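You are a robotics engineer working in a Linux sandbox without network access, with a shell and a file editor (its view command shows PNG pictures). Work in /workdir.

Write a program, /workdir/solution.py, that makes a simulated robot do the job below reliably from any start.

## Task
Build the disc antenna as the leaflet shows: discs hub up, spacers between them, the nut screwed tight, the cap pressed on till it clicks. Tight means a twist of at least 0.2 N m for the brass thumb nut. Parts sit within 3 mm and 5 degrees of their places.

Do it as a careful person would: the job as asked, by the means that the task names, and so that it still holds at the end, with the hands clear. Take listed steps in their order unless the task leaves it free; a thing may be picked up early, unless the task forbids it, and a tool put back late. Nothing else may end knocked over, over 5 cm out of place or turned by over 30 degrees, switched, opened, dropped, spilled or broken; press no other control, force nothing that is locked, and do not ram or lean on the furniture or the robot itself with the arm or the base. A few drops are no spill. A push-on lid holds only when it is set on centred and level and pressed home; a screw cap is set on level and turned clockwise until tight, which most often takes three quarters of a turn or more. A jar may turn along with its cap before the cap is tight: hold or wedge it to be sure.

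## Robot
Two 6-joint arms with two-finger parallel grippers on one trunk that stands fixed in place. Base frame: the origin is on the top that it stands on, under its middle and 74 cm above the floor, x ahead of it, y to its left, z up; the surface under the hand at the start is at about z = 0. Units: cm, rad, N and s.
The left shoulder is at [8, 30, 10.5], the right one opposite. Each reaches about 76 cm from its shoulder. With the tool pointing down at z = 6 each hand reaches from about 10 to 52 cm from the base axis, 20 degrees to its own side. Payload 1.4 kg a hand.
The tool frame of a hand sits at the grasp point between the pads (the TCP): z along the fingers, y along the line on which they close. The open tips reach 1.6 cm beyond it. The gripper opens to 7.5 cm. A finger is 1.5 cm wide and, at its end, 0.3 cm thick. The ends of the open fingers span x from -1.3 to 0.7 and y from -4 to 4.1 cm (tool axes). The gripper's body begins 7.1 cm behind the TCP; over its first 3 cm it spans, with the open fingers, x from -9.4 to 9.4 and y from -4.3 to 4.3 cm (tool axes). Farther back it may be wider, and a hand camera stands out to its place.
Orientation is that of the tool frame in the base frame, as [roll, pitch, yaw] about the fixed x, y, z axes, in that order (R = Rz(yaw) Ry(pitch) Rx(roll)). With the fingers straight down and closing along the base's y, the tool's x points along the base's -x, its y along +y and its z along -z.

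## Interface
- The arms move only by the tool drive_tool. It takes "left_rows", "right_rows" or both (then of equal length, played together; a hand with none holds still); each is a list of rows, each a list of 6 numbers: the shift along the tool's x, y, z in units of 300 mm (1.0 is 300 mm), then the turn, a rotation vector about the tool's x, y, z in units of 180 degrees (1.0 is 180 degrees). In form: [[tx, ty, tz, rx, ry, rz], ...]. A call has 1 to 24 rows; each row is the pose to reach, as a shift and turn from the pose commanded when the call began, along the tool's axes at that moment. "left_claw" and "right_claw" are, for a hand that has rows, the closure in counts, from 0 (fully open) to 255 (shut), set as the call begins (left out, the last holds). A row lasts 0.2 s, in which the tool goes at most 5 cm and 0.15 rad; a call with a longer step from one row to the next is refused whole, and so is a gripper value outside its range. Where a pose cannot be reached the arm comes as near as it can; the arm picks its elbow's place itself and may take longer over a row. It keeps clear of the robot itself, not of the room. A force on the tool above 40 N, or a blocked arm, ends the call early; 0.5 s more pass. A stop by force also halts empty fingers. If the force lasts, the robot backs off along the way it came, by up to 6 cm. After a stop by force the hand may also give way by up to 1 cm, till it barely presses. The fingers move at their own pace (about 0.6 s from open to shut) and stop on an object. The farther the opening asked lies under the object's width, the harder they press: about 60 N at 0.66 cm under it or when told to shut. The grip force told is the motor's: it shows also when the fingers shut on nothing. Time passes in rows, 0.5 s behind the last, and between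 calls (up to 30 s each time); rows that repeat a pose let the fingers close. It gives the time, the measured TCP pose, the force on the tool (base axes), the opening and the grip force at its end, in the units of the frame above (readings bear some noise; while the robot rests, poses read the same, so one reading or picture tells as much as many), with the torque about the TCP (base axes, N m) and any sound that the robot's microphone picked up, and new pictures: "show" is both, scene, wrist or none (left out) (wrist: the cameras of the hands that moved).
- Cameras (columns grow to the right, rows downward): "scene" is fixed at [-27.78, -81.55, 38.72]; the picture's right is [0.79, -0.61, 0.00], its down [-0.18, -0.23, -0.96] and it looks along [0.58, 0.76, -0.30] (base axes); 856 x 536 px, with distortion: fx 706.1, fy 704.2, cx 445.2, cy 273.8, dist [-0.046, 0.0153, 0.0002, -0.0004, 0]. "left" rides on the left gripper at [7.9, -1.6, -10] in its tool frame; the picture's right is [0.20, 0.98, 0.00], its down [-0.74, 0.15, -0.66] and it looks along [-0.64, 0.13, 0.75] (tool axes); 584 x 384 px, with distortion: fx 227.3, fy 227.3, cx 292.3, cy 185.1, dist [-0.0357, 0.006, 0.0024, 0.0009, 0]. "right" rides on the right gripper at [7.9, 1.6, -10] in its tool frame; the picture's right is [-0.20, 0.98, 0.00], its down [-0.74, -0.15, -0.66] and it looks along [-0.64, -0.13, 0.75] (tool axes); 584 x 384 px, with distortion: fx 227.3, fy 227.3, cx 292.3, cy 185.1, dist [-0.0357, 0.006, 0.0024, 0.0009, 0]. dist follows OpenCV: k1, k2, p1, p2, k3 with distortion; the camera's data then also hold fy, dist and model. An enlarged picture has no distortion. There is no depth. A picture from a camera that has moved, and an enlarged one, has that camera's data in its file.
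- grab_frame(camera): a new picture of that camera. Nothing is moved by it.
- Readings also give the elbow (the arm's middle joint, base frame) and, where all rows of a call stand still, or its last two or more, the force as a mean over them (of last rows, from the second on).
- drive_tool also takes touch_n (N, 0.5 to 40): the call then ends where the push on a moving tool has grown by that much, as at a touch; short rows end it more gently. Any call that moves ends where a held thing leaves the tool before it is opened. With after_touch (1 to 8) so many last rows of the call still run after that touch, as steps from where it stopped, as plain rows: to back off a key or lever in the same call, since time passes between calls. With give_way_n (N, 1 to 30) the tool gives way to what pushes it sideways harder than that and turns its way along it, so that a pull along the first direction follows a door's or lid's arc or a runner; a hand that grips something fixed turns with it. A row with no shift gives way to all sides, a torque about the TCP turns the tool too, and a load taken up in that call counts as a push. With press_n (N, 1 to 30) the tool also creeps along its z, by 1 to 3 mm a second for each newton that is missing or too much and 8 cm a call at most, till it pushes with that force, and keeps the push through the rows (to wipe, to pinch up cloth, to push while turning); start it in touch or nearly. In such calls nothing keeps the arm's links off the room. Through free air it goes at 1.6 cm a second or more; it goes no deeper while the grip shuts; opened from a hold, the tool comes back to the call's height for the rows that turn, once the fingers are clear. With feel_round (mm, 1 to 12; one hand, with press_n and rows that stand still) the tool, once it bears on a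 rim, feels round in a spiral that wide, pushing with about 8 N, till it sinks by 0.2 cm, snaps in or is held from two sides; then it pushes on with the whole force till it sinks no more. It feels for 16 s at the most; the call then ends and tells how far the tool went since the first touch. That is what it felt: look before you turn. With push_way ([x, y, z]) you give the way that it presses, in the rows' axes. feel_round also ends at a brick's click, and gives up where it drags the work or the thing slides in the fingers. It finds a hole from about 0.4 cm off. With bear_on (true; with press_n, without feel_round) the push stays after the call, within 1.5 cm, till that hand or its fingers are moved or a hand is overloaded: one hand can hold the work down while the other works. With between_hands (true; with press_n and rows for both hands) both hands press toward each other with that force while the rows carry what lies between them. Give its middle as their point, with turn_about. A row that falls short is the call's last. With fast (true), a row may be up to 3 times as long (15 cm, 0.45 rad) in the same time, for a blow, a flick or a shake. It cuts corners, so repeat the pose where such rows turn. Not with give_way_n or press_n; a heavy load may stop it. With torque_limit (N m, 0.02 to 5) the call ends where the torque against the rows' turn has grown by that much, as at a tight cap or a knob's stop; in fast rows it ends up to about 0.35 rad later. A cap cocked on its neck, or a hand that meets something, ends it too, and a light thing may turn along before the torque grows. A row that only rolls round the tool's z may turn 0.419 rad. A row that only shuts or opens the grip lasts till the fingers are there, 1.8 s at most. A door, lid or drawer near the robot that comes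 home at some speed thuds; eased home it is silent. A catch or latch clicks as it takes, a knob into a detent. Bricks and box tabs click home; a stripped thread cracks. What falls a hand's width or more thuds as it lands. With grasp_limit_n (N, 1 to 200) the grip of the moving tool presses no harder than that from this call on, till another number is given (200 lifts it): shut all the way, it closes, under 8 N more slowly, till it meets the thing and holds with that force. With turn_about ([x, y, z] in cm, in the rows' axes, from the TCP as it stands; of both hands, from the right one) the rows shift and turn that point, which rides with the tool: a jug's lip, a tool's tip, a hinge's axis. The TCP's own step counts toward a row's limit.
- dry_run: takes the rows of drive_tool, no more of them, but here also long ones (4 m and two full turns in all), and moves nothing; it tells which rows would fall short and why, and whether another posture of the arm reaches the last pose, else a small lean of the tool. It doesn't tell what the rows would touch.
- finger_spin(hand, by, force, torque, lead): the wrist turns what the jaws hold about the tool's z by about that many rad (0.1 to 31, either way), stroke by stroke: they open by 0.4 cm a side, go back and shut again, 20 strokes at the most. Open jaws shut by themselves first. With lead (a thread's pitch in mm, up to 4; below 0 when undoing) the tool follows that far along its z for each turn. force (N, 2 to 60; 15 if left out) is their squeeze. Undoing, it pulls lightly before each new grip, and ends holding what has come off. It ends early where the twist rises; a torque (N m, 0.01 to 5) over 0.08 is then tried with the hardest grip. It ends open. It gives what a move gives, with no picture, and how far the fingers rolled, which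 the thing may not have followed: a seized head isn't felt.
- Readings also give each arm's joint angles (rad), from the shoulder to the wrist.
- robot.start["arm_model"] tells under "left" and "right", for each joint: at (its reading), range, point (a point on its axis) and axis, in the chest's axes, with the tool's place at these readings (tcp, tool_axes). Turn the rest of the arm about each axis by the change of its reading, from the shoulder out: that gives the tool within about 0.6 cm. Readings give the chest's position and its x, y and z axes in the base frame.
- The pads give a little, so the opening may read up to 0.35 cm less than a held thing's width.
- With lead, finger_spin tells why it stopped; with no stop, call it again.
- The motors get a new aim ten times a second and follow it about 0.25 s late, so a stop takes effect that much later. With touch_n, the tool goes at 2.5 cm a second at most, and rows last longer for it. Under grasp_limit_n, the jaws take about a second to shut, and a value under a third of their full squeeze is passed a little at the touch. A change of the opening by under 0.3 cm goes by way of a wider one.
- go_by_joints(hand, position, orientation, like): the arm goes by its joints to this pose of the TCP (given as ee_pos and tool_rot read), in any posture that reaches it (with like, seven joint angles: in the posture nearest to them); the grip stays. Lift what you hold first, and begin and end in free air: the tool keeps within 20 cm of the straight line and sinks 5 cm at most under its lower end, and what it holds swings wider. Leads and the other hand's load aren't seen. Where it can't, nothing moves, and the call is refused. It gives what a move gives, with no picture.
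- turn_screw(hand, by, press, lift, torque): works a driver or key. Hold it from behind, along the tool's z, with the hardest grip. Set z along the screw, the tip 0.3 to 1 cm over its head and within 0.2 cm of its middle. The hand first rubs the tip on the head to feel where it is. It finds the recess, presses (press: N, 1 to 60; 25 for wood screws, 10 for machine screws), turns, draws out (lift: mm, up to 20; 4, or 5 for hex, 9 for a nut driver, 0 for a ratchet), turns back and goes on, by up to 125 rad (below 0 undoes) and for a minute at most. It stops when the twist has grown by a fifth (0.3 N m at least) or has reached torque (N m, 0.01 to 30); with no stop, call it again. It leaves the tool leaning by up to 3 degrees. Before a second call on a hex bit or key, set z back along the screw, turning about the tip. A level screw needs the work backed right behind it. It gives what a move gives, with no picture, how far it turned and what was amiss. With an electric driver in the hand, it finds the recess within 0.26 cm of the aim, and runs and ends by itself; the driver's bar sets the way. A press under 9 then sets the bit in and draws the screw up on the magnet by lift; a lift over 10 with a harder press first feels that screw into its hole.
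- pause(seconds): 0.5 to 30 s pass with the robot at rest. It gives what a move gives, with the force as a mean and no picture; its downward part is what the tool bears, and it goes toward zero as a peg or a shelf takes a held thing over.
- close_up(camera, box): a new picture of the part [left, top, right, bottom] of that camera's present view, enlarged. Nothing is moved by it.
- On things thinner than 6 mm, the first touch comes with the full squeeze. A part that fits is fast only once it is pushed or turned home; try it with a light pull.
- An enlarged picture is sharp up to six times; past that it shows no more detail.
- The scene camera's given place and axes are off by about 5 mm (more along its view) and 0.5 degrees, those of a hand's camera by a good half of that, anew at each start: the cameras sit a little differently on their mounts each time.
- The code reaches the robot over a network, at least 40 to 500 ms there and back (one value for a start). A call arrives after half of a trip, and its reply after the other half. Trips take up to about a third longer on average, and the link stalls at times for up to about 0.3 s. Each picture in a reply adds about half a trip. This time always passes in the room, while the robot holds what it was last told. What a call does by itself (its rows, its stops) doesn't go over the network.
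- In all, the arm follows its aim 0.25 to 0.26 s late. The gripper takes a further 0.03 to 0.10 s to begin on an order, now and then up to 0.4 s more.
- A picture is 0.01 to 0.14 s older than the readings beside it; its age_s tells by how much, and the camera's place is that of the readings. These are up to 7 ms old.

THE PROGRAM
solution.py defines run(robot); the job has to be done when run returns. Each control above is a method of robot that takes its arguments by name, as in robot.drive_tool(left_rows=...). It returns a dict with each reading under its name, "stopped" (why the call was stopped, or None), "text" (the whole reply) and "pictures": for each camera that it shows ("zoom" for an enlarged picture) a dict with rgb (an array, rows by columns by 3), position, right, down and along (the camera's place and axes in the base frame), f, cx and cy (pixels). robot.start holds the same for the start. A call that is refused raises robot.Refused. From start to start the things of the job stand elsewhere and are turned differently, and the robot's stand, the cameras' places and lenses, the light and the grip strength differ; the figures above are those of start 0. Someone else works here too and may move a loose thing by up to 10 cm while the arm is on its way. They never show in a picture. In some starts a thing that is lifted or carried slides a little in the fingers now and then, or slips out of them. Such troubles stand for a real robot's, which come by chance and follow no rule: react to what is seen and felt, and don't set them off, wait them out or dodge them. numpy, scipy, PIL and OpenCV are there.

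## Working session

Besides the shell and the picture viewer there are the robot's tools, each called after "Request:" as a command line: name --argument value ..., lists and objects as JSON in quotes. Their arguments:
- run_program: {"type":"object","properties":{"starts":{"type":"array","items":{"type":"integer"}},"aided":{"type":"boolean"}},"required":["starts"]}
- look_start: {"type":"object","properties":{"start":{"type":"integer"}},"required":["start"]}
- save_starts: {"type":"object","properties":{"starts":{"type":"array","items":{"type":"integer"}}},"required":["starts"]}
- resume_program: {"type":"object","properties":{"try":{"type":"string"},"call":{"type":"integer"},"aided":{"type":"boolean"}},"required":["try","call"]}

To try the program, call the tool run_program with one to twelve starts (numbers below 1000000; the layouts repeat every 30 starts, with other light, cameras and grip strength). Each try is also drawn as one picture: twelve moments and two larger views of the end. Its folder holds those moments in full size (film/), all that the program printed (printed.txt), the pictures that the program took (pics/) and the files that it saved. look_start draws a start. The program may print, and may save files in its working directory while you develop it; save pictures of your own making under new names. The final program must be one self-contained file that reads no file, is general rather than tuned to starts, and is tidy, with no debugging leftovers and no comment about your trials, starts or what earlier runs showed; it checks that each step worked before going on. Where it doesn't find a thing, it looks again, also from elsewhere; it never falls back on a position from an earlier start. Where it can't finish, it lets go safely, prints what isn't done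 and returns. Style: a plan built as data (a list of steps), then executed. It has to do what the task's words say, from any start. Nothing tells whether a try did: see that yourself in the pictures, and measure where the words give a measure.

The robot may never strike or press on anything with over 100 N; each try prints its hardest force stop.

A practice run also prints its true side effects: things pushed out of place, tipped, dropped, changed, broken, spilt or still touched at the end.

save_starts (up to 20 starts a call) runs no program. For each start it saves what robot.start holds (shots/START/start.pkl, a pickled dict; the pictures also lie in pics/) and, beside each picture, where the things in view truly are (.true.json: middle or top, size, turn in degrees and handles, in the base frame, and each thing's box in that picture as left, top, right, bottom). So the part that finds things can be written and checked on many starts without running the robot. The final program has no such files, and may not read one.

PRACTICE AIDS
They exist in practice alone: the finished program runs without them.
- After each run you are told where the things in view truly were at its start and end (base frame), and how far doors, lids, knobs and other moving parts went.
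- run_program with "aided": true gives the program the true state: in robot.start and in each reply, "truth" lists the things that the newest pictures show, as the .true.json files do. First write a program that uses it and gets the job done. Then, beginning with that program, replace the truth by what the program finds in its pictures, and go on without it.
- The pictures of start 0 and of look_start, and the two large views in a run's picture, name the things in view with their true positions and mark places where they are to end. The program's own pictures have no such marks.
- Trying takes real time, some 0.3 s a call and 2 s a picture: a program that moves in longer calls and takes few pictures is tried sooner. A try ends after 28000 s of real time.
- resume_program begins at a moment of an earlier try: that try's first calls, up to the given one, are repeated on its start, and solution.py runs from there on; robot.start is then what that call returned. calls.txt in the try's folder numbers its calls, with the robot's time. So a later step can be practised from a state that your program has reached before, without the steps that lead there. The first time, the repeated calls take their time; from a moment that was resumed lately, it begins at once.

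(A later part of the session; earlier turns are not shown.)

```bash
cd /workdir && cat src/a_geom.py; cat dev/show.py dev/mont.py dev/sub.py dev/views.py
```

```text
"""Builds the disc antenna: threads discs and spacers on the rod, screws the nut tight and presses the cap on.

Parts are found by laying their outlines on the pictures of the hand cameras. Lengths are in cm, angles in rad.
"""
import copy
import re

import cv2
import numpy as np
from scipy import ndimage
from scipy.spatial.transform import Rotation

UP = np.array([0.0, 0.0, 1.0])
DEG = np.pi / 180
norm, inverse = np.linalg.norm, np.linalg.inv


# ---------------------------------------------------------------- geometry

def unit(v):
    return v / norm(v, axis=-1, keepdims=True)


def spin(rotvec):
    return cv2.Rodrigues(np.asarray(rotvec, float))[0]


def rotvec(R):
    return Rotation.from_matrix(R).as_rotvec()


def swing(a, b):
    """The shortest turn that takes the direction a to b."""
    c = np.cross(a, b)
    return spin(c * np.arctan2(norm(c), a @ b) / max(norm(c), 1e-12))


def angle(a, b):
    return np.arctan2(norm(np.cross(a, b)), a @ b)


def upright_frame(axis):
    return swing(UP, axis) if axis[2] > -0.999999 else np.diag([1.0, -1.0, -1.0])


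def heading(azimuth):
    return np.array([np.cos(azimuth), np.sin(azimuth), 0.0])


def at_level(point, z):
    return np.r_[point[:2], z]


def leaning(azimuth, lean):
    """Tool axes for fingers that point down and lean toward an azimuth, closing level."""
    return spin(UP * azimuth) @ spin([0, -lean, 0]) @ np.diag([-1.0, 1.0, -1.0])


def pose_of(position, axes):
    pose = np.eye(4)
    pose[:3, :3], pose[:3, 3] = axes, position
    return pose


def carry(pose, points):
    return np.asarray(points) @ pose[:3, :3].T + pose[:3, 3]


def shifted(pose, shift):
    return pose_of(pose[:3, 3] + shift, pose[:3, :3])


def turn_about(point, turn):
    return pose_of(point - turn @ point, turn)


def gap_between(a, b):
    """The shift and the turn, in base axes, that take pose a to pose b."""
    return np.r_[b[:3, 3] - a[:3, 3], rotvec(b[:3, :3] @ a[:3, :3].T)]


def nudged(pose, gap):
    return pose_of(pose[:3, 3] + gap[:3], spin(gap[3:]) @ pose[:3, :3])


def line(start, end, step, turn):
    """Poses from after start up to end, at most a step and a turn apart."""
    gap = gap_between(start, end)
    count = int(max(norm(gap[:3]) / step, norm(gap[3:]) / turn)) + 1
    return [nudged(start, gap * (i + 1) / count) for i in range(count)]


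def room_beside(balls, posts):
    """The least gap between balls (x, y, z, radius) and upright posts (x, y, radius, top)."""
    balls, posts = balls[:, None], np.reshape(posts, (-1, 4))
    return (np.hypot(np.maximum(norm(balls[..., :2] - posts[:, :2], axis=2) - posts[:, 2], 0),
                     np.maximum(balls[..., 2] - posts[:, 3], 0)) - balls[..., 3]).min(initial=99.0)


def room_between(balls, others):
    return (norm(balls[:, None, :3] - others[:, :3], axis=2) - balls[:, 3:] - others[:, 3]).min()


# ---------------------------------------------------------------- finding shapes in pictures

class View:
    """A picture with its camera, placed in some frame."""

    def __init__(self, picture, eye, axes):
        self.picture, self.eye, self.axes = picture, eye, axes
        self.rgb = picture["rgb"].astype(np.float32)
        self.size = np.array(self.rgb.shape[1::-1])
        self.focal = np.array([picture["f"], picture.get("fy", picture["f"])])
        self.centre = np.array([picture["cx"], picture["cy"]])
        self.dist = np.asarray(picture.get("dist", np.zeros(5)), float)
        self.blocked = np.zeros(self.rgb.shape[:2], np.float32)

    def bend(self, xy):
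        k1, k2, p1, p2, k3 = self.dist
        x, y = xy[..., 0], xy[..., 1]
        r2 = np.minimum(x * x + y * y, 4.0)
        radial = 1 + r2 * (k1 + r2 * (k2 + r2 * k3))
        return np.stack([x * radial + 2 * p1 * x * y + p2 * (r2 + 2 * x * x),
                         y * radial + 2 * p2 * x * y + p1 * (r2 + 2 * y * y)], -1)

    def project(self, points):
        local = (np.asarray(points) - self.eye) @ self.axes
        return self.bend(local[..., :2] / np.maximum(local[..., 2:], 0.1)) * self.focal + self.centre

    def rays(self, pixels):
        seen = (np.asarray(pixels, float) - self.centre) / self.focal
        xy = seen
        for _ in range(5):
            xy = xy + seen - self.bend(xy)
        return unit(np.concatenate([xy, np.ones_like(xy[..., :1])], -1)) @ self.axes.T

    def on_level(self, pixels, z):
        rays = self.rays(pixels)
        return self.eye + rays * (z - self.eye[2]) / np.minimum(rays[..., 2:], -0.02)

    def inside(self, pixels, margin=0):
        return np.all((pixels >= margin) & (pixels <= self.size - 1 - margin), -1)

    def clear(self, pixels, margin=0):
        return self.inside(pixels, margin) & (sample(self.blocked, pixels) == 0)

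    def cover(self, bodies):
        """The part of the picture that convex bodies, each given by its points, take up."""
        mask = np.zeros(self.rgb.shape[:2], np.uint8)
        for body in bodies:
            ahead = body[(body - self.eye) @ self.axes[:, 2] > 0.5]
            if len(ahead):
                pixels = np.clip(self.project(ahead), -3000, 3000)
                cv2.fillConvexPoly(mask, cv2.convexHull(np.int32(pixels * 16)), 1, shift=4)
        return mask

    def block(self, bodies, margin=3):
        """Leave out of every search what these bodies hide."""
        self.blocked[cv2.dilate(self.cover(bodies), np.ones((2 * margin + 1,) * 2, np.uint8)) > 0] = 1

    def with_ripple(self, period):
        """The same view with a further colour: how strongly the picture ripples with this period in pixels."""
        light, phases = self.rgb.mean(2), np.arange(-7, 8) / 4
        shifts = [cv2.warpAffine(light, np.c_[np.eye(2), period * phase], light.shape[::-1],
                                 borderMode=cv2.BORDER_REPLICATE) for phase in phases]
        wave = np.hanning(17)[1:-1] / 8 * np.exp(2j * np.pi * phases)
        other = copy.copy(self)
        other.rgb = np.float32(np.dstack([self.rgb, 80 * np.tanh(np.abs(np.tensordot(wave, shifts, 1)) / 3)]))
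        return other

    def scale(self, point):
        """Pixels to the centimetre at a point."""
        return self.focal[0] / max((point - self.eye) @ self.axes[:, 2], 0.1)


def sample(image, pixels):
    flat = pixels.reshape(len(pixels), -1, 2).astype(np.float32)
    values = cv2.remap(image, flat, None, cv2.INTER_LINEAR, borderMode=cv2.BORDER_REPLICATE)
    return values.reshape(pixels.shape[:-1] + image.shape[2:])


class Solid:
    """A turned part: cones (radius below, radius above, from, to) and further rings (radius, height)."""

    def __init__(self, cones, rings=(), rims=True):
        self.cones = cones
        self.rings = sorted(set(rings) | {rim for c in cones for rim in ((c[0], c[2]), (c[1], c[3])) if rims})
        self.radius = max(max(c[:2]) for c in cones)
        self.height = max(c[3] for c in cones)
        self.middle = (self.height + min(c[2] for c in cones)) / 2

    def hides(self, points, eye):
        """Which points, in the part's own axes, lie behind or in it."""
        way = eye - points
        way[:, 2] = np.where(np.abs(way[:, 2]) < 1e-6, 1e-6, way[:, 2])
        nearest = -(points[:, :2] * way[:, :2]).sum(1) / np.maximum((way[:, :2] ** 2).sum(1), 1e-9)
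        hidden = np.zeros(len(points), bool)
        for r0, r1, z0, z1 in self.cones:
            a, b = (z0 + 0.002 - points[:, 2]) / way[:, 2], (z1 - 0.002 - points[:, 2]) / way[:, 2]
            first, last = np.maximum(np.minimum(a, b), 0), np.maximum(a, b)
            for t in (first, last, np.clip(nearest, first, last)):
                p = points + way * t[:, None]
                radius = r0 + (r1 - r0) * (p[:, 2] - z0) / (z1 - z0)
                hidden |= (last > first) & (norm(p[:, :2], axis=1) < radius - 0.002)
        return hidden

    def edges(self, base, axis, eye, step):
        """Visible edge points about a step apart, and their directions."""
        frame = upright_frame(axis)
        eye = (eye - base) @ frame
        facing = np.arctan2(eye[1], eye[0])
        arcs = [(r, z, np.linspace(0, 2 * np.pi, int(np.clip(2 * np.pi * r / step, 16, 200)), endpoint=False))
                for r, z in self.rings]
        points = [np.c_[r * np.cos(a), r * np.sin(a), 0 * a + z] for r, z, a in arcs]
        ways = [np.c_[-np.sin(a), np.cos(a), 0 * a] for _, _, a in arcs]
        for r0, r1, z0, z1 in self.cones:
            at_eye = (r0 + (r1 - r0) * (eye[2] - z0) / (z1 - z0)) / max(norm(eye[:2]), 1e-6)
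            count = int((z1 - z0) / step)
            if abs(at_eye) < 1 and count:
                t = (np.arange(count)[:, None] + 0.5) / count
                for side in (-1, 1):
                    out = heading(facing + side * np.arccos(at_eye))
                    low, high = out * r0 + UP * z0, out * r1 + UP * z1
                    points.append(low + (high - low) * t)
                    ways.append(np.tile(unit(high - low), (count, 1)))
        points, ways = np.vstack(points), np.vstack(ways)
        seen = ~self.hides(points, eye)
        return base + points[seen] @ frame.T, ways[seen] @ frame.T

    def bodies(self, base, axis):
        ring = np.array([heading(a) for a in np.arange(40) * np.pi / 20])
        return [base + np.vstack([ring * r0 + UP * z0, ring * r1 + UP * z1]) @ upright_frame(axis).T
                for r0, r1, z0, z1 in self.cones]


def edge_candidates(image, pixels, normals, reach):
    """For each pixel, the offsets along its normal at which the picture has edges, and their strength."""
    steps = np.arange(-reach - 1, reach + 1.01, 0.5)
    along = np.array([-1.5, 0, 1.5])[:, None] * (normals[:, None, None, ::-1] * [1, -1])
    cuts = sample(image, pixels[:, None, None] + steps[:, None, None] * normals[:, None, None] + along).mean(2)
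    slope = norm(ndimage.gaussian_filter1d(cuts, 1.4, axis=1, order=1, mode="nearest"), axis=2) * 2
    before, here, after = slope[:, :-2], slope[:, 1:-1], slope[:, 2:]
    peak = (here > before) & (here >= after)
    offsets = steps[1:-1] + 0.25 * (before - after) / np.minimum(before - 2 * here + after, -1e-6)
    strength = np.where(peak & (here > 1.5), (here - 1.5) / (np.abs(here) + 6.0), 0)
    best = np.argsort(-strength, 1)[:, :6]
    return np.take_along_axis(offsets, best, 1), np.take_along_axis(strength, best, 1)


def rigid_slopes(view, points, ways, pivot):
    """Pixels and normals of edge points, and their shift along the normal for a small rigid motion."""
    pixels = view.project(points)
    normals = unit(view.project(points + 0.01 * ways) - pixels + 1e-9)[:, ::-1] * [1, -1]
    shift = np.stack([((view.project(points + 0.01 * e) - pixels) * normals).sum(1) * 100
                      for e in np.eye(3)], 1)
    return pixels, normals, np.hstack([shift, np.cross(points - pivot, shift)])


def settle_edges(slopes, offsets, strength, prior, pull, start, widths):
    """Soft matching of model edges to picture edges, ever narrower; gives the motion and its certainty."""
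    motion = start
    for width in widths:
        for _ in range(3):
            miss = offsets - (slopes @ motion)[:, None]
            odds = strength * np.exp(-0.5 * (miss / width) ** 2)
            share = odds / (odds.sum(1, keepdims=True) + 0.08)
            weight = share.sum(1) / (3 * width) ** 2
            certainty = (slopes.T * weight) @ slopes
            motion = np.linalg.solve(certainty + prior,
                                     slopes.T @ (share * offsets).sum(1) / (3 * width) ** 2 + prior @ pull)
    miss = offsets - (slopes @ motion)[:, None]
    support = (np.minimum(strength / 0.4, 1) * np.exp(-0.5 * (miss / 1.0) ** 2)).max(1)
    return motion, certainty, support


class Fit:
    """Where a part is: the middle of its underside, its axis, and the share of its edges that were found."""

    def __init__(self, base, axis, score=0.0, certainty=None):
        self.base, self.axis, self.score, self.certainty = base, axis, score, certainty

    def carried(self, pose):
        return Fit(carry(pose, self.base), pose[:3, :3] @ self.axis, self.score)


def nodding(view, base, axis):
    """The motion in which a part tips toward the camera."""
    return np.r_[0, 0, 0, unit(np.cross(axis, view.eye - base))]


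def fit_solid(view, solid, base, axis, shift_sd, turn_sd, reach, nod_sd=np.inf):
    """Lay a part's edges on those of the picture, starting at most reach pixels off."""
    nod = nodding(view, base, axis) / nod_sd
    prior = np.diag(1 / np.r_[np.ones(3) * shift_sd, np.ones(3) * turn_sd] ** 2) + np.outer(nod, nod)
    middle = first_middle = base + axis * solid.middle
    first_axis, fit = axis, Fit(base, axis)
    for reach in (reach, max(reach / 2, 3), 3):
        points, ways = solid.edges(fit.base, fit.axis, view.eye, 4 / view.scale(middle))
        pixels, normals, slopes = rigid_slopes(view, points, ways, middle)
        usable = view.clear(pixels, 3)
        if usable.sum() < 12:
            return Fit(base, axis)
        offsets, strength = edge_candidates(view.rgb, pixels[usable], normals[usable], reach)
        motion, certainty, support = settle_edges(
            slopes[usable], offsets, strength, prior, np.r_[first_middle - middle, np.cross(fit.axis, first_axis)],
            np.zeros(6), np.geomspace(reach / 2, 0.6, 5))
        middle, new_axis = middle + motion[:3], spin(motion[3:]) @ fit.axis
        fit = Fit(middle - new_axis * solid.middle, new_axis, support.mean(), certainty)
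    return fit


def edge_field(image):
    """The direction of the picture's edges as a doubled angle, of length one where they are strong."""
    smooth = cv2.GaussianBlur(image, (0, 0), 1.0)
    gx, gy = cv2.Sobel(smooth, -1, 1, 0) / 8, cv2.Sobel(smooth, -1, 0, 1) / 8
    xx, yy, xy = (gx * gx).sum(2), (gy * gy).sum(2), (gx * gy).sum(2)
    return np.dstack([xx - yy, 2 * xy]) / (xx + yy + 12)[..., None]


def likely_places(view, solid, base, axis, spread, count=3):
    """Slide a part's outline over the picture, nearer and farther too, up to spread cm from a guess."""
    middle = base + axis * solid.middle
    scale, distance = view.scale(middle), norm(middle - view.eye)
    shrink = max(1.0, solid.radius * scale / 45)
    field = edge_field(cv2.resize(view.rgb, None, fx=1 / shrink, fy=1 / shrink, interpolation=cv2.INTER_AREA))
    field *= 1 - cv2.resize(view.blocked, field.shape[1::-1])[..., None]
    reach = int(spread * scale / shrink) + 2
    margin = 2 * reach + 1
    field = np.pad(field, ((margin, margin), (margin, margin), (0, 0)))
    extent = max(2 * solid.radius, 2 * (solid.height - solid.middle)) * scale / shrink
    steps = int(spread / distance * extent / 4)
    found = []
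    for depth in distance + np.arange(-steps, steps + 1) * 4 * distance / extent:
        centre = view.eye + unit(middle - view.eye) * depth
        points, ways = solid.edges(centre - axis * solid.middle, axis, view.eye, 4 * shrink / scale)
        pixels = view.project(points)
        way = unit(view.project(points + 0.01 * ways) - pixels + 1e-9)
        doubled = np.float32(np.c_[way[:, 1] ** 2 - way[:, 0] ** 2, -2 * way[:, 0] * way[:, 1]])
        corners = np.int32(np.round((pixels + 0.5) / shrink - 0.5)) + margin - reach
        usable = np.all((corners >= 0) & (corners + margin <= field.shape[1::-1]), 1)
        score = np.zeros((margin, margin), np.float32)
        for (x, y), direction in zip(corners[usable], doubled[usable]):
            score += field[y:y + margin, x:x + margin] @ direction / len(points)
        for _ in range(count):
            _, best, _, (x, y) = cv2.minMaxLoc(score)
            pixel = view.project(centre) + np.array([x - reach, y - reach]) * shrink
            found.append((best, pixel, view.eye + view.rays(pixel) * depth - axis * solid.middle))
            cv2.circle(score, (x, y), 5, -1, -1)
    places = []
    for _, pixel, place in sorted(found, key=lambda f: -f[0]):
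        if len(places) < count and all(norm(pixel - p) > 5 * shrink for p, _ in places):
            places.append((pixel, place))
    return [place for _, place in places], 5 * shrink


def best_fit(fits):
    return max(fits, key=lambda fit: fit.score)


def find_solid(view, solid, base, axis, spread, turn_sd, count=3):
    """The best fit of a part within spread cm of a guess."""
    places, reach = likely_places(view, solid, base, axis, spread, count)
    return best_fit(fit_solid(view, solid, place, axis, 1.0, turn_sd, reach) for place in places)
import pickle,sys,numpy as np
np.set_printoptions(precision=2,suppress=True,linewidth=220)
L=pickle.load(open(sys.argv[1]+'/log.pkl','rb')); a,b=map(int,sys.argv[2:4])
for e in L:
    if a<=e['n']<=b and e['name']=='drive_tool':
        s='left' if 'left_rows' in e['kw'] else 'right'; r=e['r']
        print(e['n'],s[0],len(e['kw'][s+'_rows']),e['kw'].get(s+'_claw'),r[s+'_ee_pos'],'q',np.array(r[s+'_joint angles'])[[0,1,3,4,5,6]],'F',r[s+'_force'],'T',r[s+'_wrist_torque'],'w',r[s+'_width'],(r['stopped'] or '')[:40])
import sys,cv2,numpy as np
out=sys.argv[1];cols=int(sys.argv[2]);w=int(sys.argv[3]);fs=sys.argv[4:]
ims=[]
for f in fs:
    im=cv2.imread(f);s=w/im.shape[1];im=cv2.resize(im,(w,int(im.shape[0]*s)),interpolation=cv2.INTER_AREA if s<1 else cv2.INTER_CUBIC)
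    cv2.putText(im,f.split('/')[-1][:-4],(3,14),0,.45,(0,255,255),1);ims.append(im)
h=max(i.shape[0] for i in ims);rows=-(-len(ims)//cols)
M=np.zeros((h*rows,w*cols,3),np.uint8)
for i,im in enumerate(ims):M[(i//cols)*h:(i//cols)*h+im.shape[0],(i%cols)*w:(i%cols+1)*w]=im
cv2.imwrite(out,M)
def sub(p, pairs):
    s=open(p).read()
    for a,b in pairs:
        if isinstance(a,tuple): i=s.index(a[0]); a=s[i:s.index(a[1],i)]
        assert s.count(a)==1,(s.count(a),a)
        s=s.replace(a,b)
    open(p,'w').write(s)
import sys; sys.path[:0]=['dev']
from dims import *
def saved(f):
    d=pickle.load(open(f,'rb')); p=d['picture']
    if p['rgb'].ndim<3: p['rgb']=cv2.imdecode(p['rgb'],1); d['blocked']=np.unpackbits(d['blocked']).reshape(p['rgb'].shape[:2])
    v=View(p,d['eye'],d['axes']); v.blocked=np.float32(d['blocked']); v.tool=d['tool']
    return v,[Fit(*x) for x in d['fits']]
```

```bash
cd /workdir && nt(){ awk -v a=$2 -v b=$3 '{n=substr($1,2)+0} n>=a&&n<=b' runs/046_start$1/notes.txt | grep -v learn | cut -c1-170; }; echo 181; nt 181 505 551; echo 187; nt 187 527 568; echo 184; nt 184 850 932
```

```text
181
#505 held score 0.93 [ 0.93 -0.03  2.25] [ 0.04 -0.06 -0.1 ] [-0.03  0.62  0.02] 1.41
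#506 DROP black spacer 10 16 [ 34.22 -19.14  25.25] rod [26.73  1.46 20.7 ]
#507 !! ['heard: thud']
#507 put on the second black spacer: dropped
#512 sighting 0.96 [ 38.96 -43.5    0.  ]
#513 askew 0.85 [-0.14 -0.33  0.42] [ 1.   -0.01  0.01] upright 0.29
#513 inspect black spacer score 0.85 [-0.14 -0.33  0.42] [ 0.73 57.29] False
#513 stand up 8.50 0 5.00 False
#515 askew 0.86 [-1.32  0.12  0.79] [ 1.   -0.01  0.01] upright 0.42
#515 inspect black spacer score 0.86 [-1.32  0.12  0.79] [ 0.84 57.29] False
#515 stand up 8.50 0 5.00 False
#517 inspect black spacer score 0.88 [ 0.04 -0.02  0.05] [ 0.73 57.28] False
#520 inspect black spacer score 0.84 [-0.03 -0.12 -0.04] [ 0.93 57.28] False
#523 down [ 0.06  0.09  0.03 -0.13 -0.19  0.17]
#524 gripped 1.28 53.60
#537 sighting 0.90 [ 39.37 -43.87   0.  ]
#538 askew 0.84 [0.43 0.57 0.58] [-0.22 -0.98 -0.  ] upright 0.25
#538 inspect black spacer score 0.84 [0.43 0.57 0.58] [ 55.9  -12.57] False
#538 stand up 0.16 3.14 -14.00 True
#540 askew 0.46 [-0.05 -0.39  0.09] [-0.15 -0.17  0.97] upright 0.40
#540 inspect black spacer score 0.40 [-0.34 -0.98  1.97] [ 1.85 -2.17] True
#540 put on the second black spacer: the black spacer is no longer seen where it was
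#548 sighting 0.92 [ 39.37 -44.13   0.  ]
#549 askew 0.85 [0.5  0.87 0.55] [-0.22 -0.98 -0.01] upright 0.25
#549 inspect black spacer score 0.85 [0.5  0.87 0.55] [ 55.91 -12.53] False
#549 stand up -0.55 3.14 -19.00 True
#551 askew 0.47 [-0.04 -0.47 -0.49] [-0.14 -0.11  0.98] upright 0.44
#551 inspect black spacer score 0.44 [-0.29 -0.69  1.11] [ 5.07 -3.15] True
#551 put on the second black spacer: the black spacer is no longer seen where it was
187
#527 !! ['heard: thud']
#527 put on the second black spacer: dropped
#538 sighting 2.24 [ 34.67 -39.59   0.  ]
#539 askew 0.43 [ 0.73 -0.85  1.96] [ 0.13 -0.69  0.71] upright 0.24
#539 inspect black spacer score 0.24 [ 2.53 -0.58 -0.09] [-1.02 -0.22] True
#539 sighting 2.26 [ 29.26 -39.72   0.  ]
#540 askew 0.38 [-0.7   2.3   0.57] [-0.01 -0.8   0.6 ] upright 0.14
#540 inspect black spacer score 0.14 [-1.64 -1.5  -1.73] [3.39 0.64] True
#540 sighting 2.38 [ 39.46 -42.49   0.  ]
#541 askew 0.37 [-1.15  1.16  1.05] [-0.3   0.9  -0.31] upright 0.29
#541 inspect black spacer score 0.29 [-0.55  1.73 -0.94] [ 8.42 -1.54] True
#543 sighting 0.36 [ 36.04 -26.76   0.4 ]
#544 askew 0.42 [-0.12  1.37  0.33] [ 0.12 -0.99  0.01] upright 0.78
#544 inspect black spacer score 0.78 [ 0.94  0.22 -1.97] [  1.47 -10.07] True
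#544 WRONG COLOUR
#544 sighting 1.63 [ 35.54 -11.26   0.4 ]
#545 askew 0.84 [-0.    1.54  0.39] [ 0.21 -0.97  0.15] upright 0.32
#545 inspect black spacer score 0.84 [-0.    1.54  0.39] [55.34 11.97] False
#545 stand up -1.38 3.14 -24.00 True
#547 askew 0.60 [-0.22  0.54  1.  ] [ 0.23 -0.97 -0.06] upright 0.43
#547 inspect black spacer score 0.43 [ 0.07 -0.86  1.41] [ 3.17 -2.04] True
#547 put on the second black spacer: the black spacer is no longer seen where it was
#555 sighting 0.37 [ 36.04 -26.51   0.4 ]
#556 askew 0.40 [-0.03  1.28  0.26] [ 0.09 -1.   -0.  ] upright 0.78
#556 inspect black spacer score 0.78 [ 0.93  0.12 -1.97] [  1.47 -10.05] True
#556 WRONG COLOUR
#560 sighting 2.27 [ 33.54 -39.59   0.  ]
#561 askew 0.32 [-0.56 -1.91  0.95] [-0.32  0.92 -0.23] upright 0.16
#561 inspect black spacer score 0.16 [1.   0.61 2.11] [-2.32 -3.78] True
#561 sighting 2.40 [ 36.18 -39.46   0.  ]
#562 askew 0.44 [-0.49 -0.46  1.57] [0.71 0.1  0.7 ] upright 0.30
#562 inspect black spacer score 0.30 [-0.26 -0.    1.86] [6.18 1.05] True
#564 sighting 0.37 [ 36.16 -26.64   0.4 ]
#565 askew 0.35 [ 0.19 -1.3   0.2 ] [-0.18  0.98  0.02] upright 0.78
#565 inspect black spacer score 0.78 [ 0.81  0.11 -2.  ] [ 1.53 -9.93] True
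#565 WRONG COLOUR
#565 sighting 1.63 [ 35.66 -11.26   0.4 ]
#566 askew 0.84 [-0.14  1.55  0.38] [ 0.21 -0.97  0.15] upright 0.29
#566 inspect black spacer score 0.84 [-0.14  1.55  0.38] [55.31 12.07] False
#566 stand up -1.26 3.14 -24.00 True
#568 askew 0.60 [-0.2   0.53  0.99] [ 0.22 -0.97 -0.06] upright 0.48
#568 inspect black spacer score 0.48 [ 0.09 -0.8   1.25] [ 3.32 -1.62] True
#568 put on the second black spacer: the black spacer is no longer seen where it was
184
#851 held score 0.90 [ 0.46 -0.01  2.  ] [ 0.   -0.03  0.07] [-0.08 -1.09  0.05] 1.29
#852 DROP red cap 10 15 [ 44.6  -23.86  24.98] rod [40.8  -5.22 20.7 ]
#853 !! ['heard: thud']
#853 press on the cap till it clicks: dropped
#859 sighting 1.05 [ 45.52 -23.71   0.  ]
#860 askew 0.81 [-0.48 -0.09  0.9 ] [ 0.96  0.14 -0.26] upright 0.67
#860 inspect red cap score 0.81 [-0.48 -0.09  0.9 ] [-7.75 54.8 ] False
#860 stand up 6.99 0 5.00 False
#862 askew 0.69 [-0.53  0.07  0.42] [-0.35 -0.01  0.94] upright 0.67
#862 inspect red cap score 0.67 [-0.89  0.06  0.19] [-0.02 -2.96] True
#862 azimuth 0 0.36 lean 32.00 [[-1.9, 3.0], [-1.9, 3.3], [-1.8, 2.1], [-1.8, 2.5], [-1.8, 2.8], [-1.8, 3.2]]
#864 inspect red cap score 0.63 [ 0.25  0.03 -0.05] [-0.28 -3.46] True
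#867 inspect red cap score 0.51 [-0.02 -0.13 -0.07] [ 0.57 -1.85] True
#867 press on the cap till it clicks: the red cap is no longer seen where it was
#875 sighting 0.55 [ 45.29 -23.84   0.  ]
#876 askew 0.75 [ 0.26  0.08 -0.27] [-0.13 -0.04  0.99] upright 0.71
#876 inspect red cap score 0.71 [-0.13 -0.01  0.06] [ 1.24 -3.89] True
#876 azimuth 90 1.03 lean 32.00 [[-1.7, 2.5], [-1.7, 2.8], [-1.7, 3.2], [-1.7, 3.6], [-1.5, 1.7], [-1.5, 2.1]]
#878 inspect red cap score 0.81 [-0.14  0.49  0.03] [2.86 0.03] True
#881 inspect red cap score 0.73 [-0.02  0.06 -0.07] [2.19 0.01] True
#884 down [-0.05  0.05  0.05  0.05  0.16 -0.19]
#885 gripped 1.53 51.30
#885 press on the cap till it clicks: the fingers do not shut on the red cap: they stand 1.53 cm apart
#898 sighting 1.83 [ 21.19 -50.81   0.  ]
#899 askew 0.57 [-0.36  0.41  1.11] [-0.2   0.61  0.76] upright 0.39
#899 inspect red cap score 0.39 [ 0.01  0.18 -0.33] [-1.32  1.11] True
#899 sighting 1.01 [ 45.64 -24.09   0.  ]
#900 askew 0.83 [-0.56 -0.07  0.9 ] [ 0.96  0.12 -0.23] upright 0.61
#900 inspect red cap score 0.83 [-0.56 -0.07  0.9 ] [-7.12 55.26] False
#900 stand up 7.59 0 5.00 False
#902 askew 0.71 [-0.8   0.32  0.13] [-0.1  -0.    0.99] upright 0.71
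#902 inspect red cap score 0.71 [-0.8   0.32  0.13] [ 0.23 -5.68] True
#902 azimuth -90 1.37 lean 32.00 [[-1.6, 2.3], [-1.6, 2.7], [-1.6, 3.1], [-1.6, 3.5], [-1.5, 1.5], [-1.5, 1.8]]
#902   go via 1 room 0.0
#904 inspect red cap score 0.81 [-0.2  -0.06  0.01] [-2.62 -0.08] True
#907 inspect red cap score 0.70 [-0.   -0.09 -0.08] [-1.69 -0.11] True
#910 down [ 0.03  0.08  0.04 -0.09 -0.03  0.16]
#911 gripped 1.51 51.00
#911 press on the cap till it clicks: the fingers do not shut on the red cap: they stand 1.51 cm apart
#923 sighting 1.81 [ 21.57 -50.94   0.  ]
#924 askew 0.51 [-0.3  -0.35 -0.18] [-0.1   0.5   0.86] upright 0.41
#924 inspect red cap score 0.41 [ 0.33 -1.63 -2.12] [-1.25 -2.6 ] True
#924 sighting 1.14 [ 45.89 -24.22   0.  ]
#925 askew 0.80 [-0.69 -0.01  0.89] [ 0.96  0.12 -0.23] upright 0.61
#925 inspect red cap score 0.80 [-0.69 -0.01  0.89] [-7.09 55.24] False
#925 stand up 7.16 0 5.00 False
#927 askew 0.71 [-0.75  0.4   0.09] [-0.12  0.    0.99] upright 0.71
#927 inspect red cap score 0.71 [-0.76  0.39  0.11] [-0.27 -6.98] True
#927 azimuth -10 2.44 lean 32.00 [[-1.9, 3.5], [-1.8, 2.7], [-1.8, 3.1], [-1.8, 3.5], [-1.6, 1.3], [-1.6, 1.7]]
#929 inspect red cap score 0.58 [ 0.17 -0.12 -0.08] [-1.76 -3.01] True
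#932 inspect red cap score 0.49 [-0.05 -0.   -0.08] [-0.79 -1.8 ] True
#932 press on the cap till it clicks: the red cap is no longer seen where it was
#932 FAILED press on the cap till it clicks
```

```bash
cd /workdir && nt(){ awk -v a=$2 -v b=$3 '{n=substr($1,2)+0} n>=a&&n<=b' runs/046_start$1/notes.txt | grep -v learn | cut -c1-190; }; echo 190; nt 190 257 312; nt 190 724 756; echo 182; nt 182 190 241; ls runs/046_start190 | grep -v pkl | tr '\n' ' ' | cut -c1-600
```

```text
190
#258 down [ 0.   -0.08 -0.01 -0.15  0.04  0.1 ]
#259 gripped 1.27 51.70
#261   go via 1 room 0.0
#275 sighting 0.75 [19.77 -4.76  0.  ]
#276 askew 0.86 [-0.7  -0.5   0.82] [0.98 0.18 0.  ] upright 0.54
#276 inspect white spacer score 0.86 [-0.7  -0.5   0.82] [-10.17  56.39] False
#276 stand up 4.37 3.14 -24.00 True
#279 askew 0.88 [1.3  0.01 1.01] [-0.99 -0.17  0.01] upright 0.37
#279 inspect white spacer score 0.88 [1.3  0.01 1.01] [  9.79 -56.45] False
#279 stand up 4.47 3.14 -24.00 True
#279   go via 1 room 0.0
#282 inspect white spacer score 0.76 [-0.56 -0.06  0.15] [  9.49 -56.5 ] False
#285 inspect white spacer score 0.82 [-0.05  0.05  0.  ] [  9.91 -56.43] False
#288 down [-0.05  0.03  0.28 -0.08  0.3  -0.19]
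#289 put on the second white spacer: the fingers do not get down beside the white spacer
#299 sighting 0.70 [19.77 -4.88  0.  ]
#300 askew 0.79 [ 0.4  -0.23  0.82] [-0.99 -0.14 -0.02] upright 0.50
#300 inspect white spacer score 0.79 [ 0.4  -0.23  0.82] [  8.29 -56.68] False
#300 stand up 4.23 0 -24.00 True
#303 askew 0.86 [1.25 0.01 0.97] [-0.99 -0.17  0.01] upright 0.48
#303 inspect white spacer score 0.86 [1.25 0.01 0.97] [  9.73 -56.46] False
#303 stand up 4.47 0 -24.00 True
#305 inspect white spacer score 0.84 [ 0.05 -0.03 -0.01] [  9.55 -56.49] False
#308 inspect white spacer score 0.82 [ 0.   -0.02  0.04] [  9.62 -56.48] False
#311 down [ 0.24 -0.21  0.52 -0.3  -1.44 -0.42]
#312 put on the second white spacer: the fingers do not get down beside the white spacer
#724 ===== put on the third black spacer real 1155 cpu 96
#726 sighting 0.70 [ 16.53 -36.44   0.  ]
#727 askew 0.86 [-0.84 -0.74  0.71] [ 0.78  0.63 -0.03] upright 0.36
#727 inspect black spacer score 0.86 [-0.84 -0.74  0.71] [-35.89  44.62] False
#727 stand up -2.09 0 -24.00 True
#729 askew 0.88 [-0.88 -0.76  0.96] [ 0.77  0.63 -0.01] upright 0.46
#729 inspect black spacer score 0.88 [-0.88 -0.76  0.96] [-36.35  44.29] False
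#729 stand up -2.09 0 -24.00 True
#731 inspect black spacer score 0.89 [-0.03 -0.01  0.03] [-36.15  44.44] False
#734 inspect black spacer score 0.86 [0.04 0.06 0.14] [-36.32  44.31] False
#737 down [-0.09 -0.04  0.32 -0.02  0.35 -0.1 ]
#738 put on the third black spacer: the fingers do not get down beside the black spacer
#744 sighting 0.61 [ 16.41 -36.56   0.  ]
#745 askew 0.88 [0.89 0.6  0.64] [-0.78 -0.63  0.03] upright 0.37
#745 inspect black spacer score 0.88 [0.89 0.6  0.64] [ 35.92 -44.6 ] False
#745 stand up -2.09 3.14 -24.00 True
#747 askew 0.86 [-0.93 -0.69  1.01] [ 0.77  0.64 -0.01] upright 0.48
#747 inspect black spacer score 0.86 [-0.93 -0.69  1.01] [-36.41  44.23] False
#747 stand up -2.09 0 -24.00 True
#749 inspect black spacer score 0.88 [-0.03 -0.01 -0.03] [-36.31  44.32] False
#752 inspect black spacer score 0.87 [0.04 0.09 0.15] [-36.36  44.28] False
#755 down [-0.04 -0.04  0.31 -0.1   0.27 -0.22]
#756 put on the third black spacer: the fingers do not get down beside the black spacer
182
#191 held score 0.73 [ 0.74 -0.    1.81] [ 0.14 -0.02 -0.09] [ 0.12  0.44 -0.07] 1.44
#192 DROP copper disc 13 15 [29.25 -7.17 24.96] rod [ 21.78 -12.84  20.7 ]
#193 !! ['heard: thud']
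#193 put on the copper disc: dropped
#204 sighting 2.24 [19.37 24.3   0.4 ]
#205 askew 0.00 [0. 0. 0.] [0. 0. 1.] upright 0.57
#205 inspect copper disc score 0.57 [ 1.5  -1.01 -5.64] [5.1  1.86] True
#209 sighting 1.40 [19.28 24.03  0.4 ]
#210 askew 0.00 [0. 0. 0.] [0. 0. 1.] upright 0.67
#210 inspect copper disc score 0.67 [ 0.51 -3.03 -6.31] [-0.11  1.  ] True
#218 sighting 1.38 [19.39 24.1   0.4 ]
#219 askew 0.00 [0. 0. 0.] [0. 0. 1.] upright 0.65
#219 inspect copper disc score 0.65 [ 0.18 -3.42 -5.57] [ 1.6  -0.56] True
#241 put on the copper disc: no copper disc is in sight and in reach
calls.txt cp0000.gz cp0008.gz cp0016.gz cp0031.gz cp0043.gz cp0064.gz cp0111.gz cp0128.gz cp0175.gz cp0194.gz cp0241.gz cp0289.gz cp0312.gz cp0337.gz cp0360.gz cp0384.gz cp0389.gz cp0406.gz cp0452.gz cp0469.gz cp0516.gz cp0533.gz cp0579.gz cp0596.gz cp0643.gz cp0653.gz cp0676.gz cp0724.gz cp0738.gz cp0756.gz cp0774.gz cp0792.gz cp0810.gz cp0814.gz cp0831.gz cp0889.gz cp0946.gz cp1003.gz cp1060.gz cp1062.gz cp1081.gz cp1123.gz cp1142.gz film film.png notes.txt o0005_inspect.jpg o0006_inspect.jpg o0007_inspect.jpg o0013_inspect.jpg o0014_inspect.jpg o0015_inspect.jpg o0022_rod.jpg o0023_rod.jpg 
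```

```bash
cd /workdir && python dev/mont.py /tmp/m.jpg 4 390 runs/046_start181/o0538*.jpg runs/046_start181/o0540*.jpg runs/046_start187/o0545*.jpg runs/046_start187/o0547*.jpg runs/046_start184/o0860*.jpg runs/046_start184/o0862*.jpg runs/046_start184/o0878*.jpg runs/046_start184/o0881*.jpg runs/046_start190/o0279*.jpg runs/046_start190/o0285*.jpg runs/046_start190/o0729*.jpg runs/046_start190/o0734*.jpg; python dev/show.py runs/046_start190 730 738; python dev/show.py runs/046_start190 283 289
```

```text
730 r 3 163 [17.75, -36.63, 7.48] q [ 0.02 -0.15  2.3   1.3   1.81 -0.72] F [4.7, 2.7, 0.6] T [0.02, -0.01, -0.06] w 2.7 
732 r 3 None [17.98, -36.33, 4.12] q [ 0.03 -0.09  2.39  1.15  1.81 -0.71] F [-0.1, -1.7, 2.9] T [-0.05, 0.06, 0.04] w 2.7 
733 r 2 None [17.97, -36.41, 3.19] q [ 0.02 -0.07  2.41  1.1   1.81 -0.71] F [-0.4, 0.1, 2.7] T [-0.06, 0.07, -0.03] w 2.7 
735 r 2 None [17.88, -36.29, 2.18] q [ 0.03 -0.04  2.44  1.06  1.8  -0.71] F [-0.3, -1.9, 2.8] T [-0.09, 0.07, -0.02] w 2.7 
736 r 2 None [17.79, -36.4, 1.6] q [ 0.02 -0.03  2.45  1.03  1.8  -0.72] F [0.1, 0.9, 3.9] T [-0.01, 0.1, -0.07] w 2.7 
737 r 2 None [17.78, -36.39, 1.55] q [ 0.03 -0.02  2.45  1.03  1.81 -0.71] F [4.2, 1.4, 13.6] T [0.26, 0.08, -0.12] w 2.69 
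738 r 4 194 [17.75, -36.38, 1.55] q [ 0.03 -0.02  2.45  1.03  1.81 -0.71] F [2.4, 3.6, 15.2] T [0.16, -0.06, -0.02] w 1.87 
283 r 3 None [20.93, -4.84, 4.51] q [0.81 0.53 1.62 1.31 1.3  0.51] F [0.0, -0.7, 1.9] T [-0.05, 0.01, 0.07] w 2.66 
284 r 2 None [20.87, -4.89, 3.52] q [0.81 0.54 1.64 1.27 1.3  0.5 ] F [-1.1, 0.3, 2.4] T [-0.12, -0.02, -0.03] w 2.66 
286 r 2 None [20.74, -4.88, 2.34] q [0.81 0.56 1.67 1.23 1.3  0.5 ] F [1.1, -0.5, 1.6] T [-0.1, 0.0, 0.01] w 2.66 
287 r 2 None [20.72, -4.77, 1.93] q [0.82 0.56 1.67 1.22 1.3  0.51] F [0.2, -1.1, 2.5] T [0.0, 0.05, 0.03] w 2.66 
288 r 2 None [20.72, -4.81, 1.79] q [0.81 0.56 1.67 1.22 1.3  0.51] F [5.3, 5.1, 10.1] T [-0.21, -0.08, 0.04] w 2.63 
289 r 4 194 [20.73, -4.94, 1.77] q [0.81 0.56 1.68 1.22 1.3  0.5 ] F [2.8, 1.2, 7.2] T [-0.1, -0.1, -0.01] w 1.75 
```

View /tmp/m.jpg

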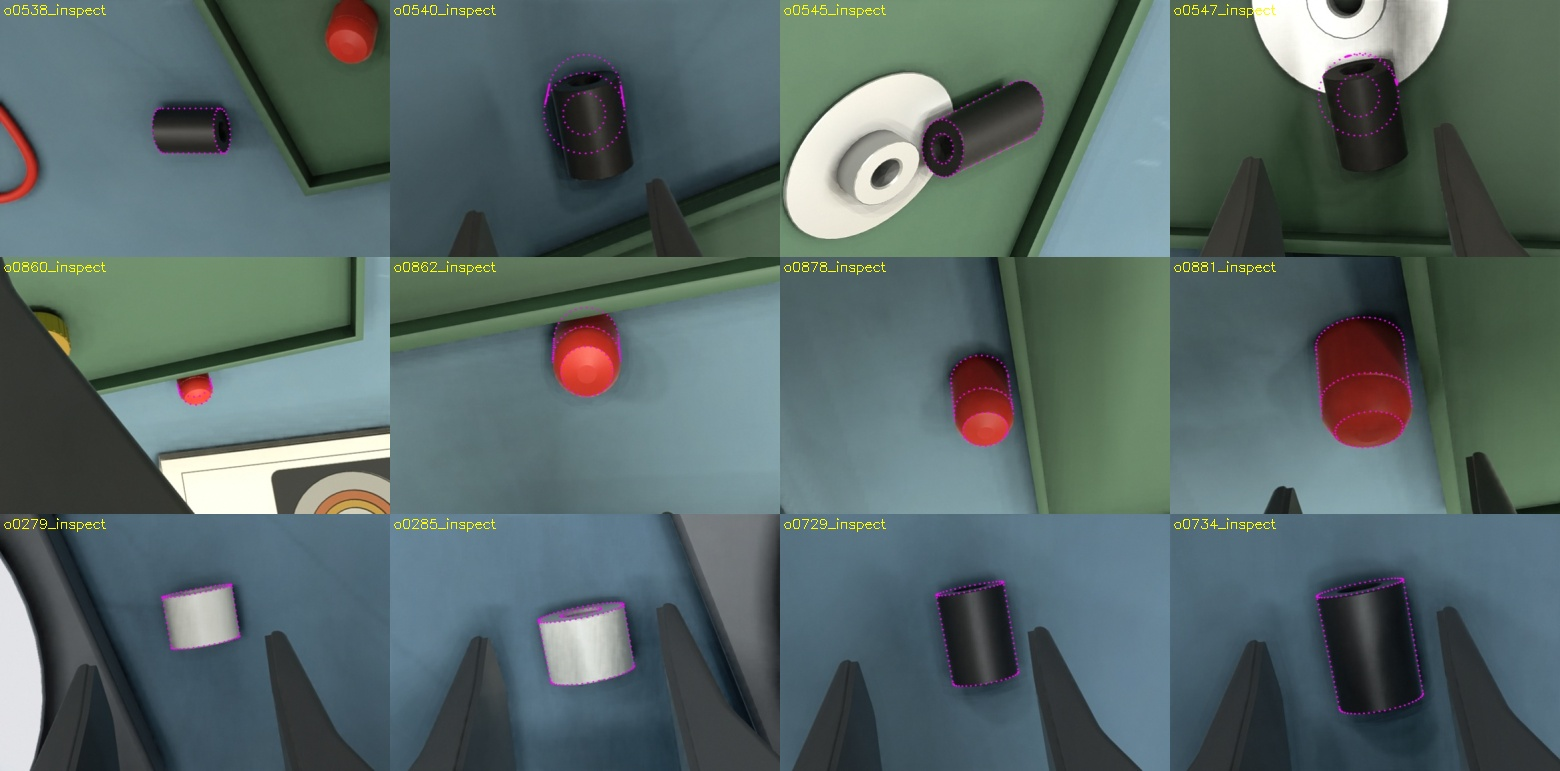

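```bash
cd /workdir && ls runs/046_start182/pics | awk -F_ '$1>=194 && $1<=241' | grep png | tr '\n' ' '; ls runs/046_start182/ | grep -v -E '^(o0|o1|cp)'; ls runs/046_start182/pics | head -3; grep -n -E '^(22[0-9]|23[0-9]|24[01])\b' runs/046_start182/calls.txt | cut -c1-80 | head -30
```

```text
196_zoom.png 204_zoom.png 208_left.png 209_zoom.png 211_zoom.png 214_zoom.png 222_zoom.png 230_left.png 232_left.png 234_left.png 236_left.png 237_zoom.png 240_left.png calls.txt
film
film.png
log.pkl
notes.txt
pics
printed.txt
solution.py
000_left.json
000_left.png
000_right.json
220:220 308.7 s drive_tool
221:221 310.7 s drive_tool
222:222 310.8 s grab_frame
223:223 313.1 s drive_tool
224:224 313.2 s grab_frame
225:225 316.5 s drive_tool
226:226 316.6 s grab_frame
227:227 319.9 s drive_tool
228:228 320.0 s grab_frame
229:229 322.2 s drive_tool
230:230 322.3 s grab_frame
231:231 325.7 s drive_tool
232:232 325.8 s grab_frame
233:233 330.2 s drive_tool
234:234 330.3 s grab_frame
235:235 333.9 s drive_tool
236:236 334.0 s grab_frame
237:237 337.1 s drive_tool
238:238 337.2 s grab_frame
239:239 342.2 s drive_tool
240:240 342.3 s grab_frame
241:241 347.5 s drive_tool
```

```bash
cd /workdir && cat dev/slips.py; python dev/slips.py 2>&1 | cut -c1-200 | tail -40; grep -h -A1 -E '^#(96[0-9]|97[0-9]) ' runs/046_start182/notes.txt | grep -v learn | head -12; awk '{n=substr($1,2)+0} n>=831&&n<=850' runs/046_start190/notes.txt | head;  awk '{n=substr($1,2)+0} n>=756&&n<=811' runs/046_start193/notes.txt | head -12; awk '{n=substr($1,2)+0} n>=802&&n<=830' runs/046_start196/notes.txt | head
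```

```text
import pickle,glob,re,sys,numpy as np
for d in sorted(sum([glob.glob('/workdir/runs/%s_*'%r) for r in sys.argv[1:]],[])):
    try: L=pickle.load(open(d+'/log.pkl','rb'))
    except Exception: continue
    N=open(d+'/notes.txt').read()
    for i,e in enumerate(L):
        if 'left the tool' in str(e['r']['stopped']):
            step=re.findall(r'#(\d+) ===== (.*?) real',N); s=[t for n,t in step if int(n)<e['n']][-1]
            side='left' if 'left_rows' in e['kw'] else 'right'
            word=[w for w in ('large','copper','gold','small','white','black','nut','cap') if w in s][0]
            out={}
            for f in L[i:i+9]:
                for x in f['r'].get('truth') or []:
                    if word in x['name'] and 'plug' not in x['name'] and 'lead' not in x['name'] and x['centre'][2]<3: out[tuple(np.round(np.array(x['centre'][:2])/2))]=(x['centre'],x['tilt'])
            print(d[-12:],e['n'],s,e['r'][side+'_ee_pos'],list(out.values()))
#966 sighting 1.74 [ 33.71 -40.53   0.4 ]
#967 askew 0.25 [0.2  0.72 0.63] [-0.17 -0.31  0.94] upright 0.26
#967 inspect small silver disc score 0.26 [ 2.47 -0.82 -2.37] [-3.47  0.29] True
#969 sighting 1.79 [ 33.31 -40.28   0.4 ]
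#970 askew 0.16 [-0.06 -0.05 -0.17] [0.1  0.02 0.99] upright 0.26
#970 inspect small silver disc score 0.26 [ 1.33 -0.82 -1.9 ] [-0.16  1.42] True
#972 sighting 1.78 [ 33.75 -39.97   0.4 ]
#973 askew 0.23 [ 0.72 -0.02  0.65] [-0.5   0.03  0.86] upright 0.26
#973 inspect small silver disc score 0.26 [ 1.2  -1.   -1.84] [-1.08 -1.15] True
#975 sighting 1.75 [ 33.37 -40.18   0.4 ]
#976 askew 0.25 [0.19 0.52 1.26] [-0.1  -0.38  0.92] upright 0.25
#976 inspect small silver disc score 0.25 [ 1.66 -0.15 -1.5 ] [ 1.44 -1.41] True
#831 !! ['heard: thud']
#831 put on the third small silver disc: dropped
#836 sighting 0.07 [ 40.61 -16.67   0.4 ]
#837 askew 0.58 [-1.01 -0.45  1.01] [-0. -0.  1.] upright 0.58
#837 inspect small silver disc score 0.58 [-1.01 -0.45  1.01] [ 0.28 -0.2 ] True
#837       learn [-1.01 -0.28  0.2 ] chi 45.0
#839 sighting 0.06 [ 40.14 -16.67   0.4 ]
#840 askew 0.54 [-0.52 -0.44  0.99] [-0.   -0.01  1.  ] upright 0.54
#840 inspect small silver disc score 0.54 [-0.52 -0.44  0.99] [ 0.6  -0.26] True
#844 sighting 0.07 [ 40.74 -16.92   0.4 ]
#756 ===== put on the third small silver disc real 1086 cpu 100
#764 sighting 2.38 [ 22.32 -55.66   0.  ]
#765 askew 0.49 [-0.05  1.02  0.34] [ 0.19 -0.24  0.95] upright 0.46
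#765 inspect small silver disc score 0.46 [ 0.68 -1.75 -1.78] [1.79 4.69] True
#767 sighting 1.73 [ 38.27 -30.23   0.4 ]
#768 askew 0.22 [-0.01  0.59  1.21] [ 0.13 -0.43  0.89] upright 0.25
#768 inspect small silver disc score 0.25 [ 1.06  0.58 -1.3 ] [4.56 2.69] True
#770 sighting 1.68 [ 38.58 -29.93   0.4 ]
#771 askew 0.25 [-0.61  0.49  0.41] [ 0.34 -0.07  0.94] upright 0.30
#771 inspect small silver disc score 0.30 [ 1.98  0.1  -1.78] [-0.83 -3.82] True
#773 sighting 1.75 [ 38.33 -30.26   0.4 ]
#774 askew 0.23 [-0.16  0.52  0.48] [0.1  0.04 0.99] upright 0.26
#802 !! ['heard: thud']
#802 put on the third small silver disc: dropped
#807 sighting 0.11 [ 41.75 -16.29   0.4 ]
#808 askew 0.58 [-1.22 -0.43  1.09] [-0.01 -0.01  1.  ] upright 0.58
#808 inspect small silver disc score 0.58 [-1.23 -0.43  1.09] [ 0.63 -0.49] True
#808       learn [-1.09 -0.63  0.49] chi 59.8
#810 sighting 0.10 [ 41.03 -16.42   0.4 ]
#811 askew 0.55 [-0.51 -0.38  1.  ] [-0.01 -0.01  1.  ] upright 0.55
#811 inspect small silver disc score 0.55 [-0.51 -0.39  1.  ] [ 0.62 -0.46] True
#815 sighting 0.11 [ 41.5  -16.66   0.4 ]
```

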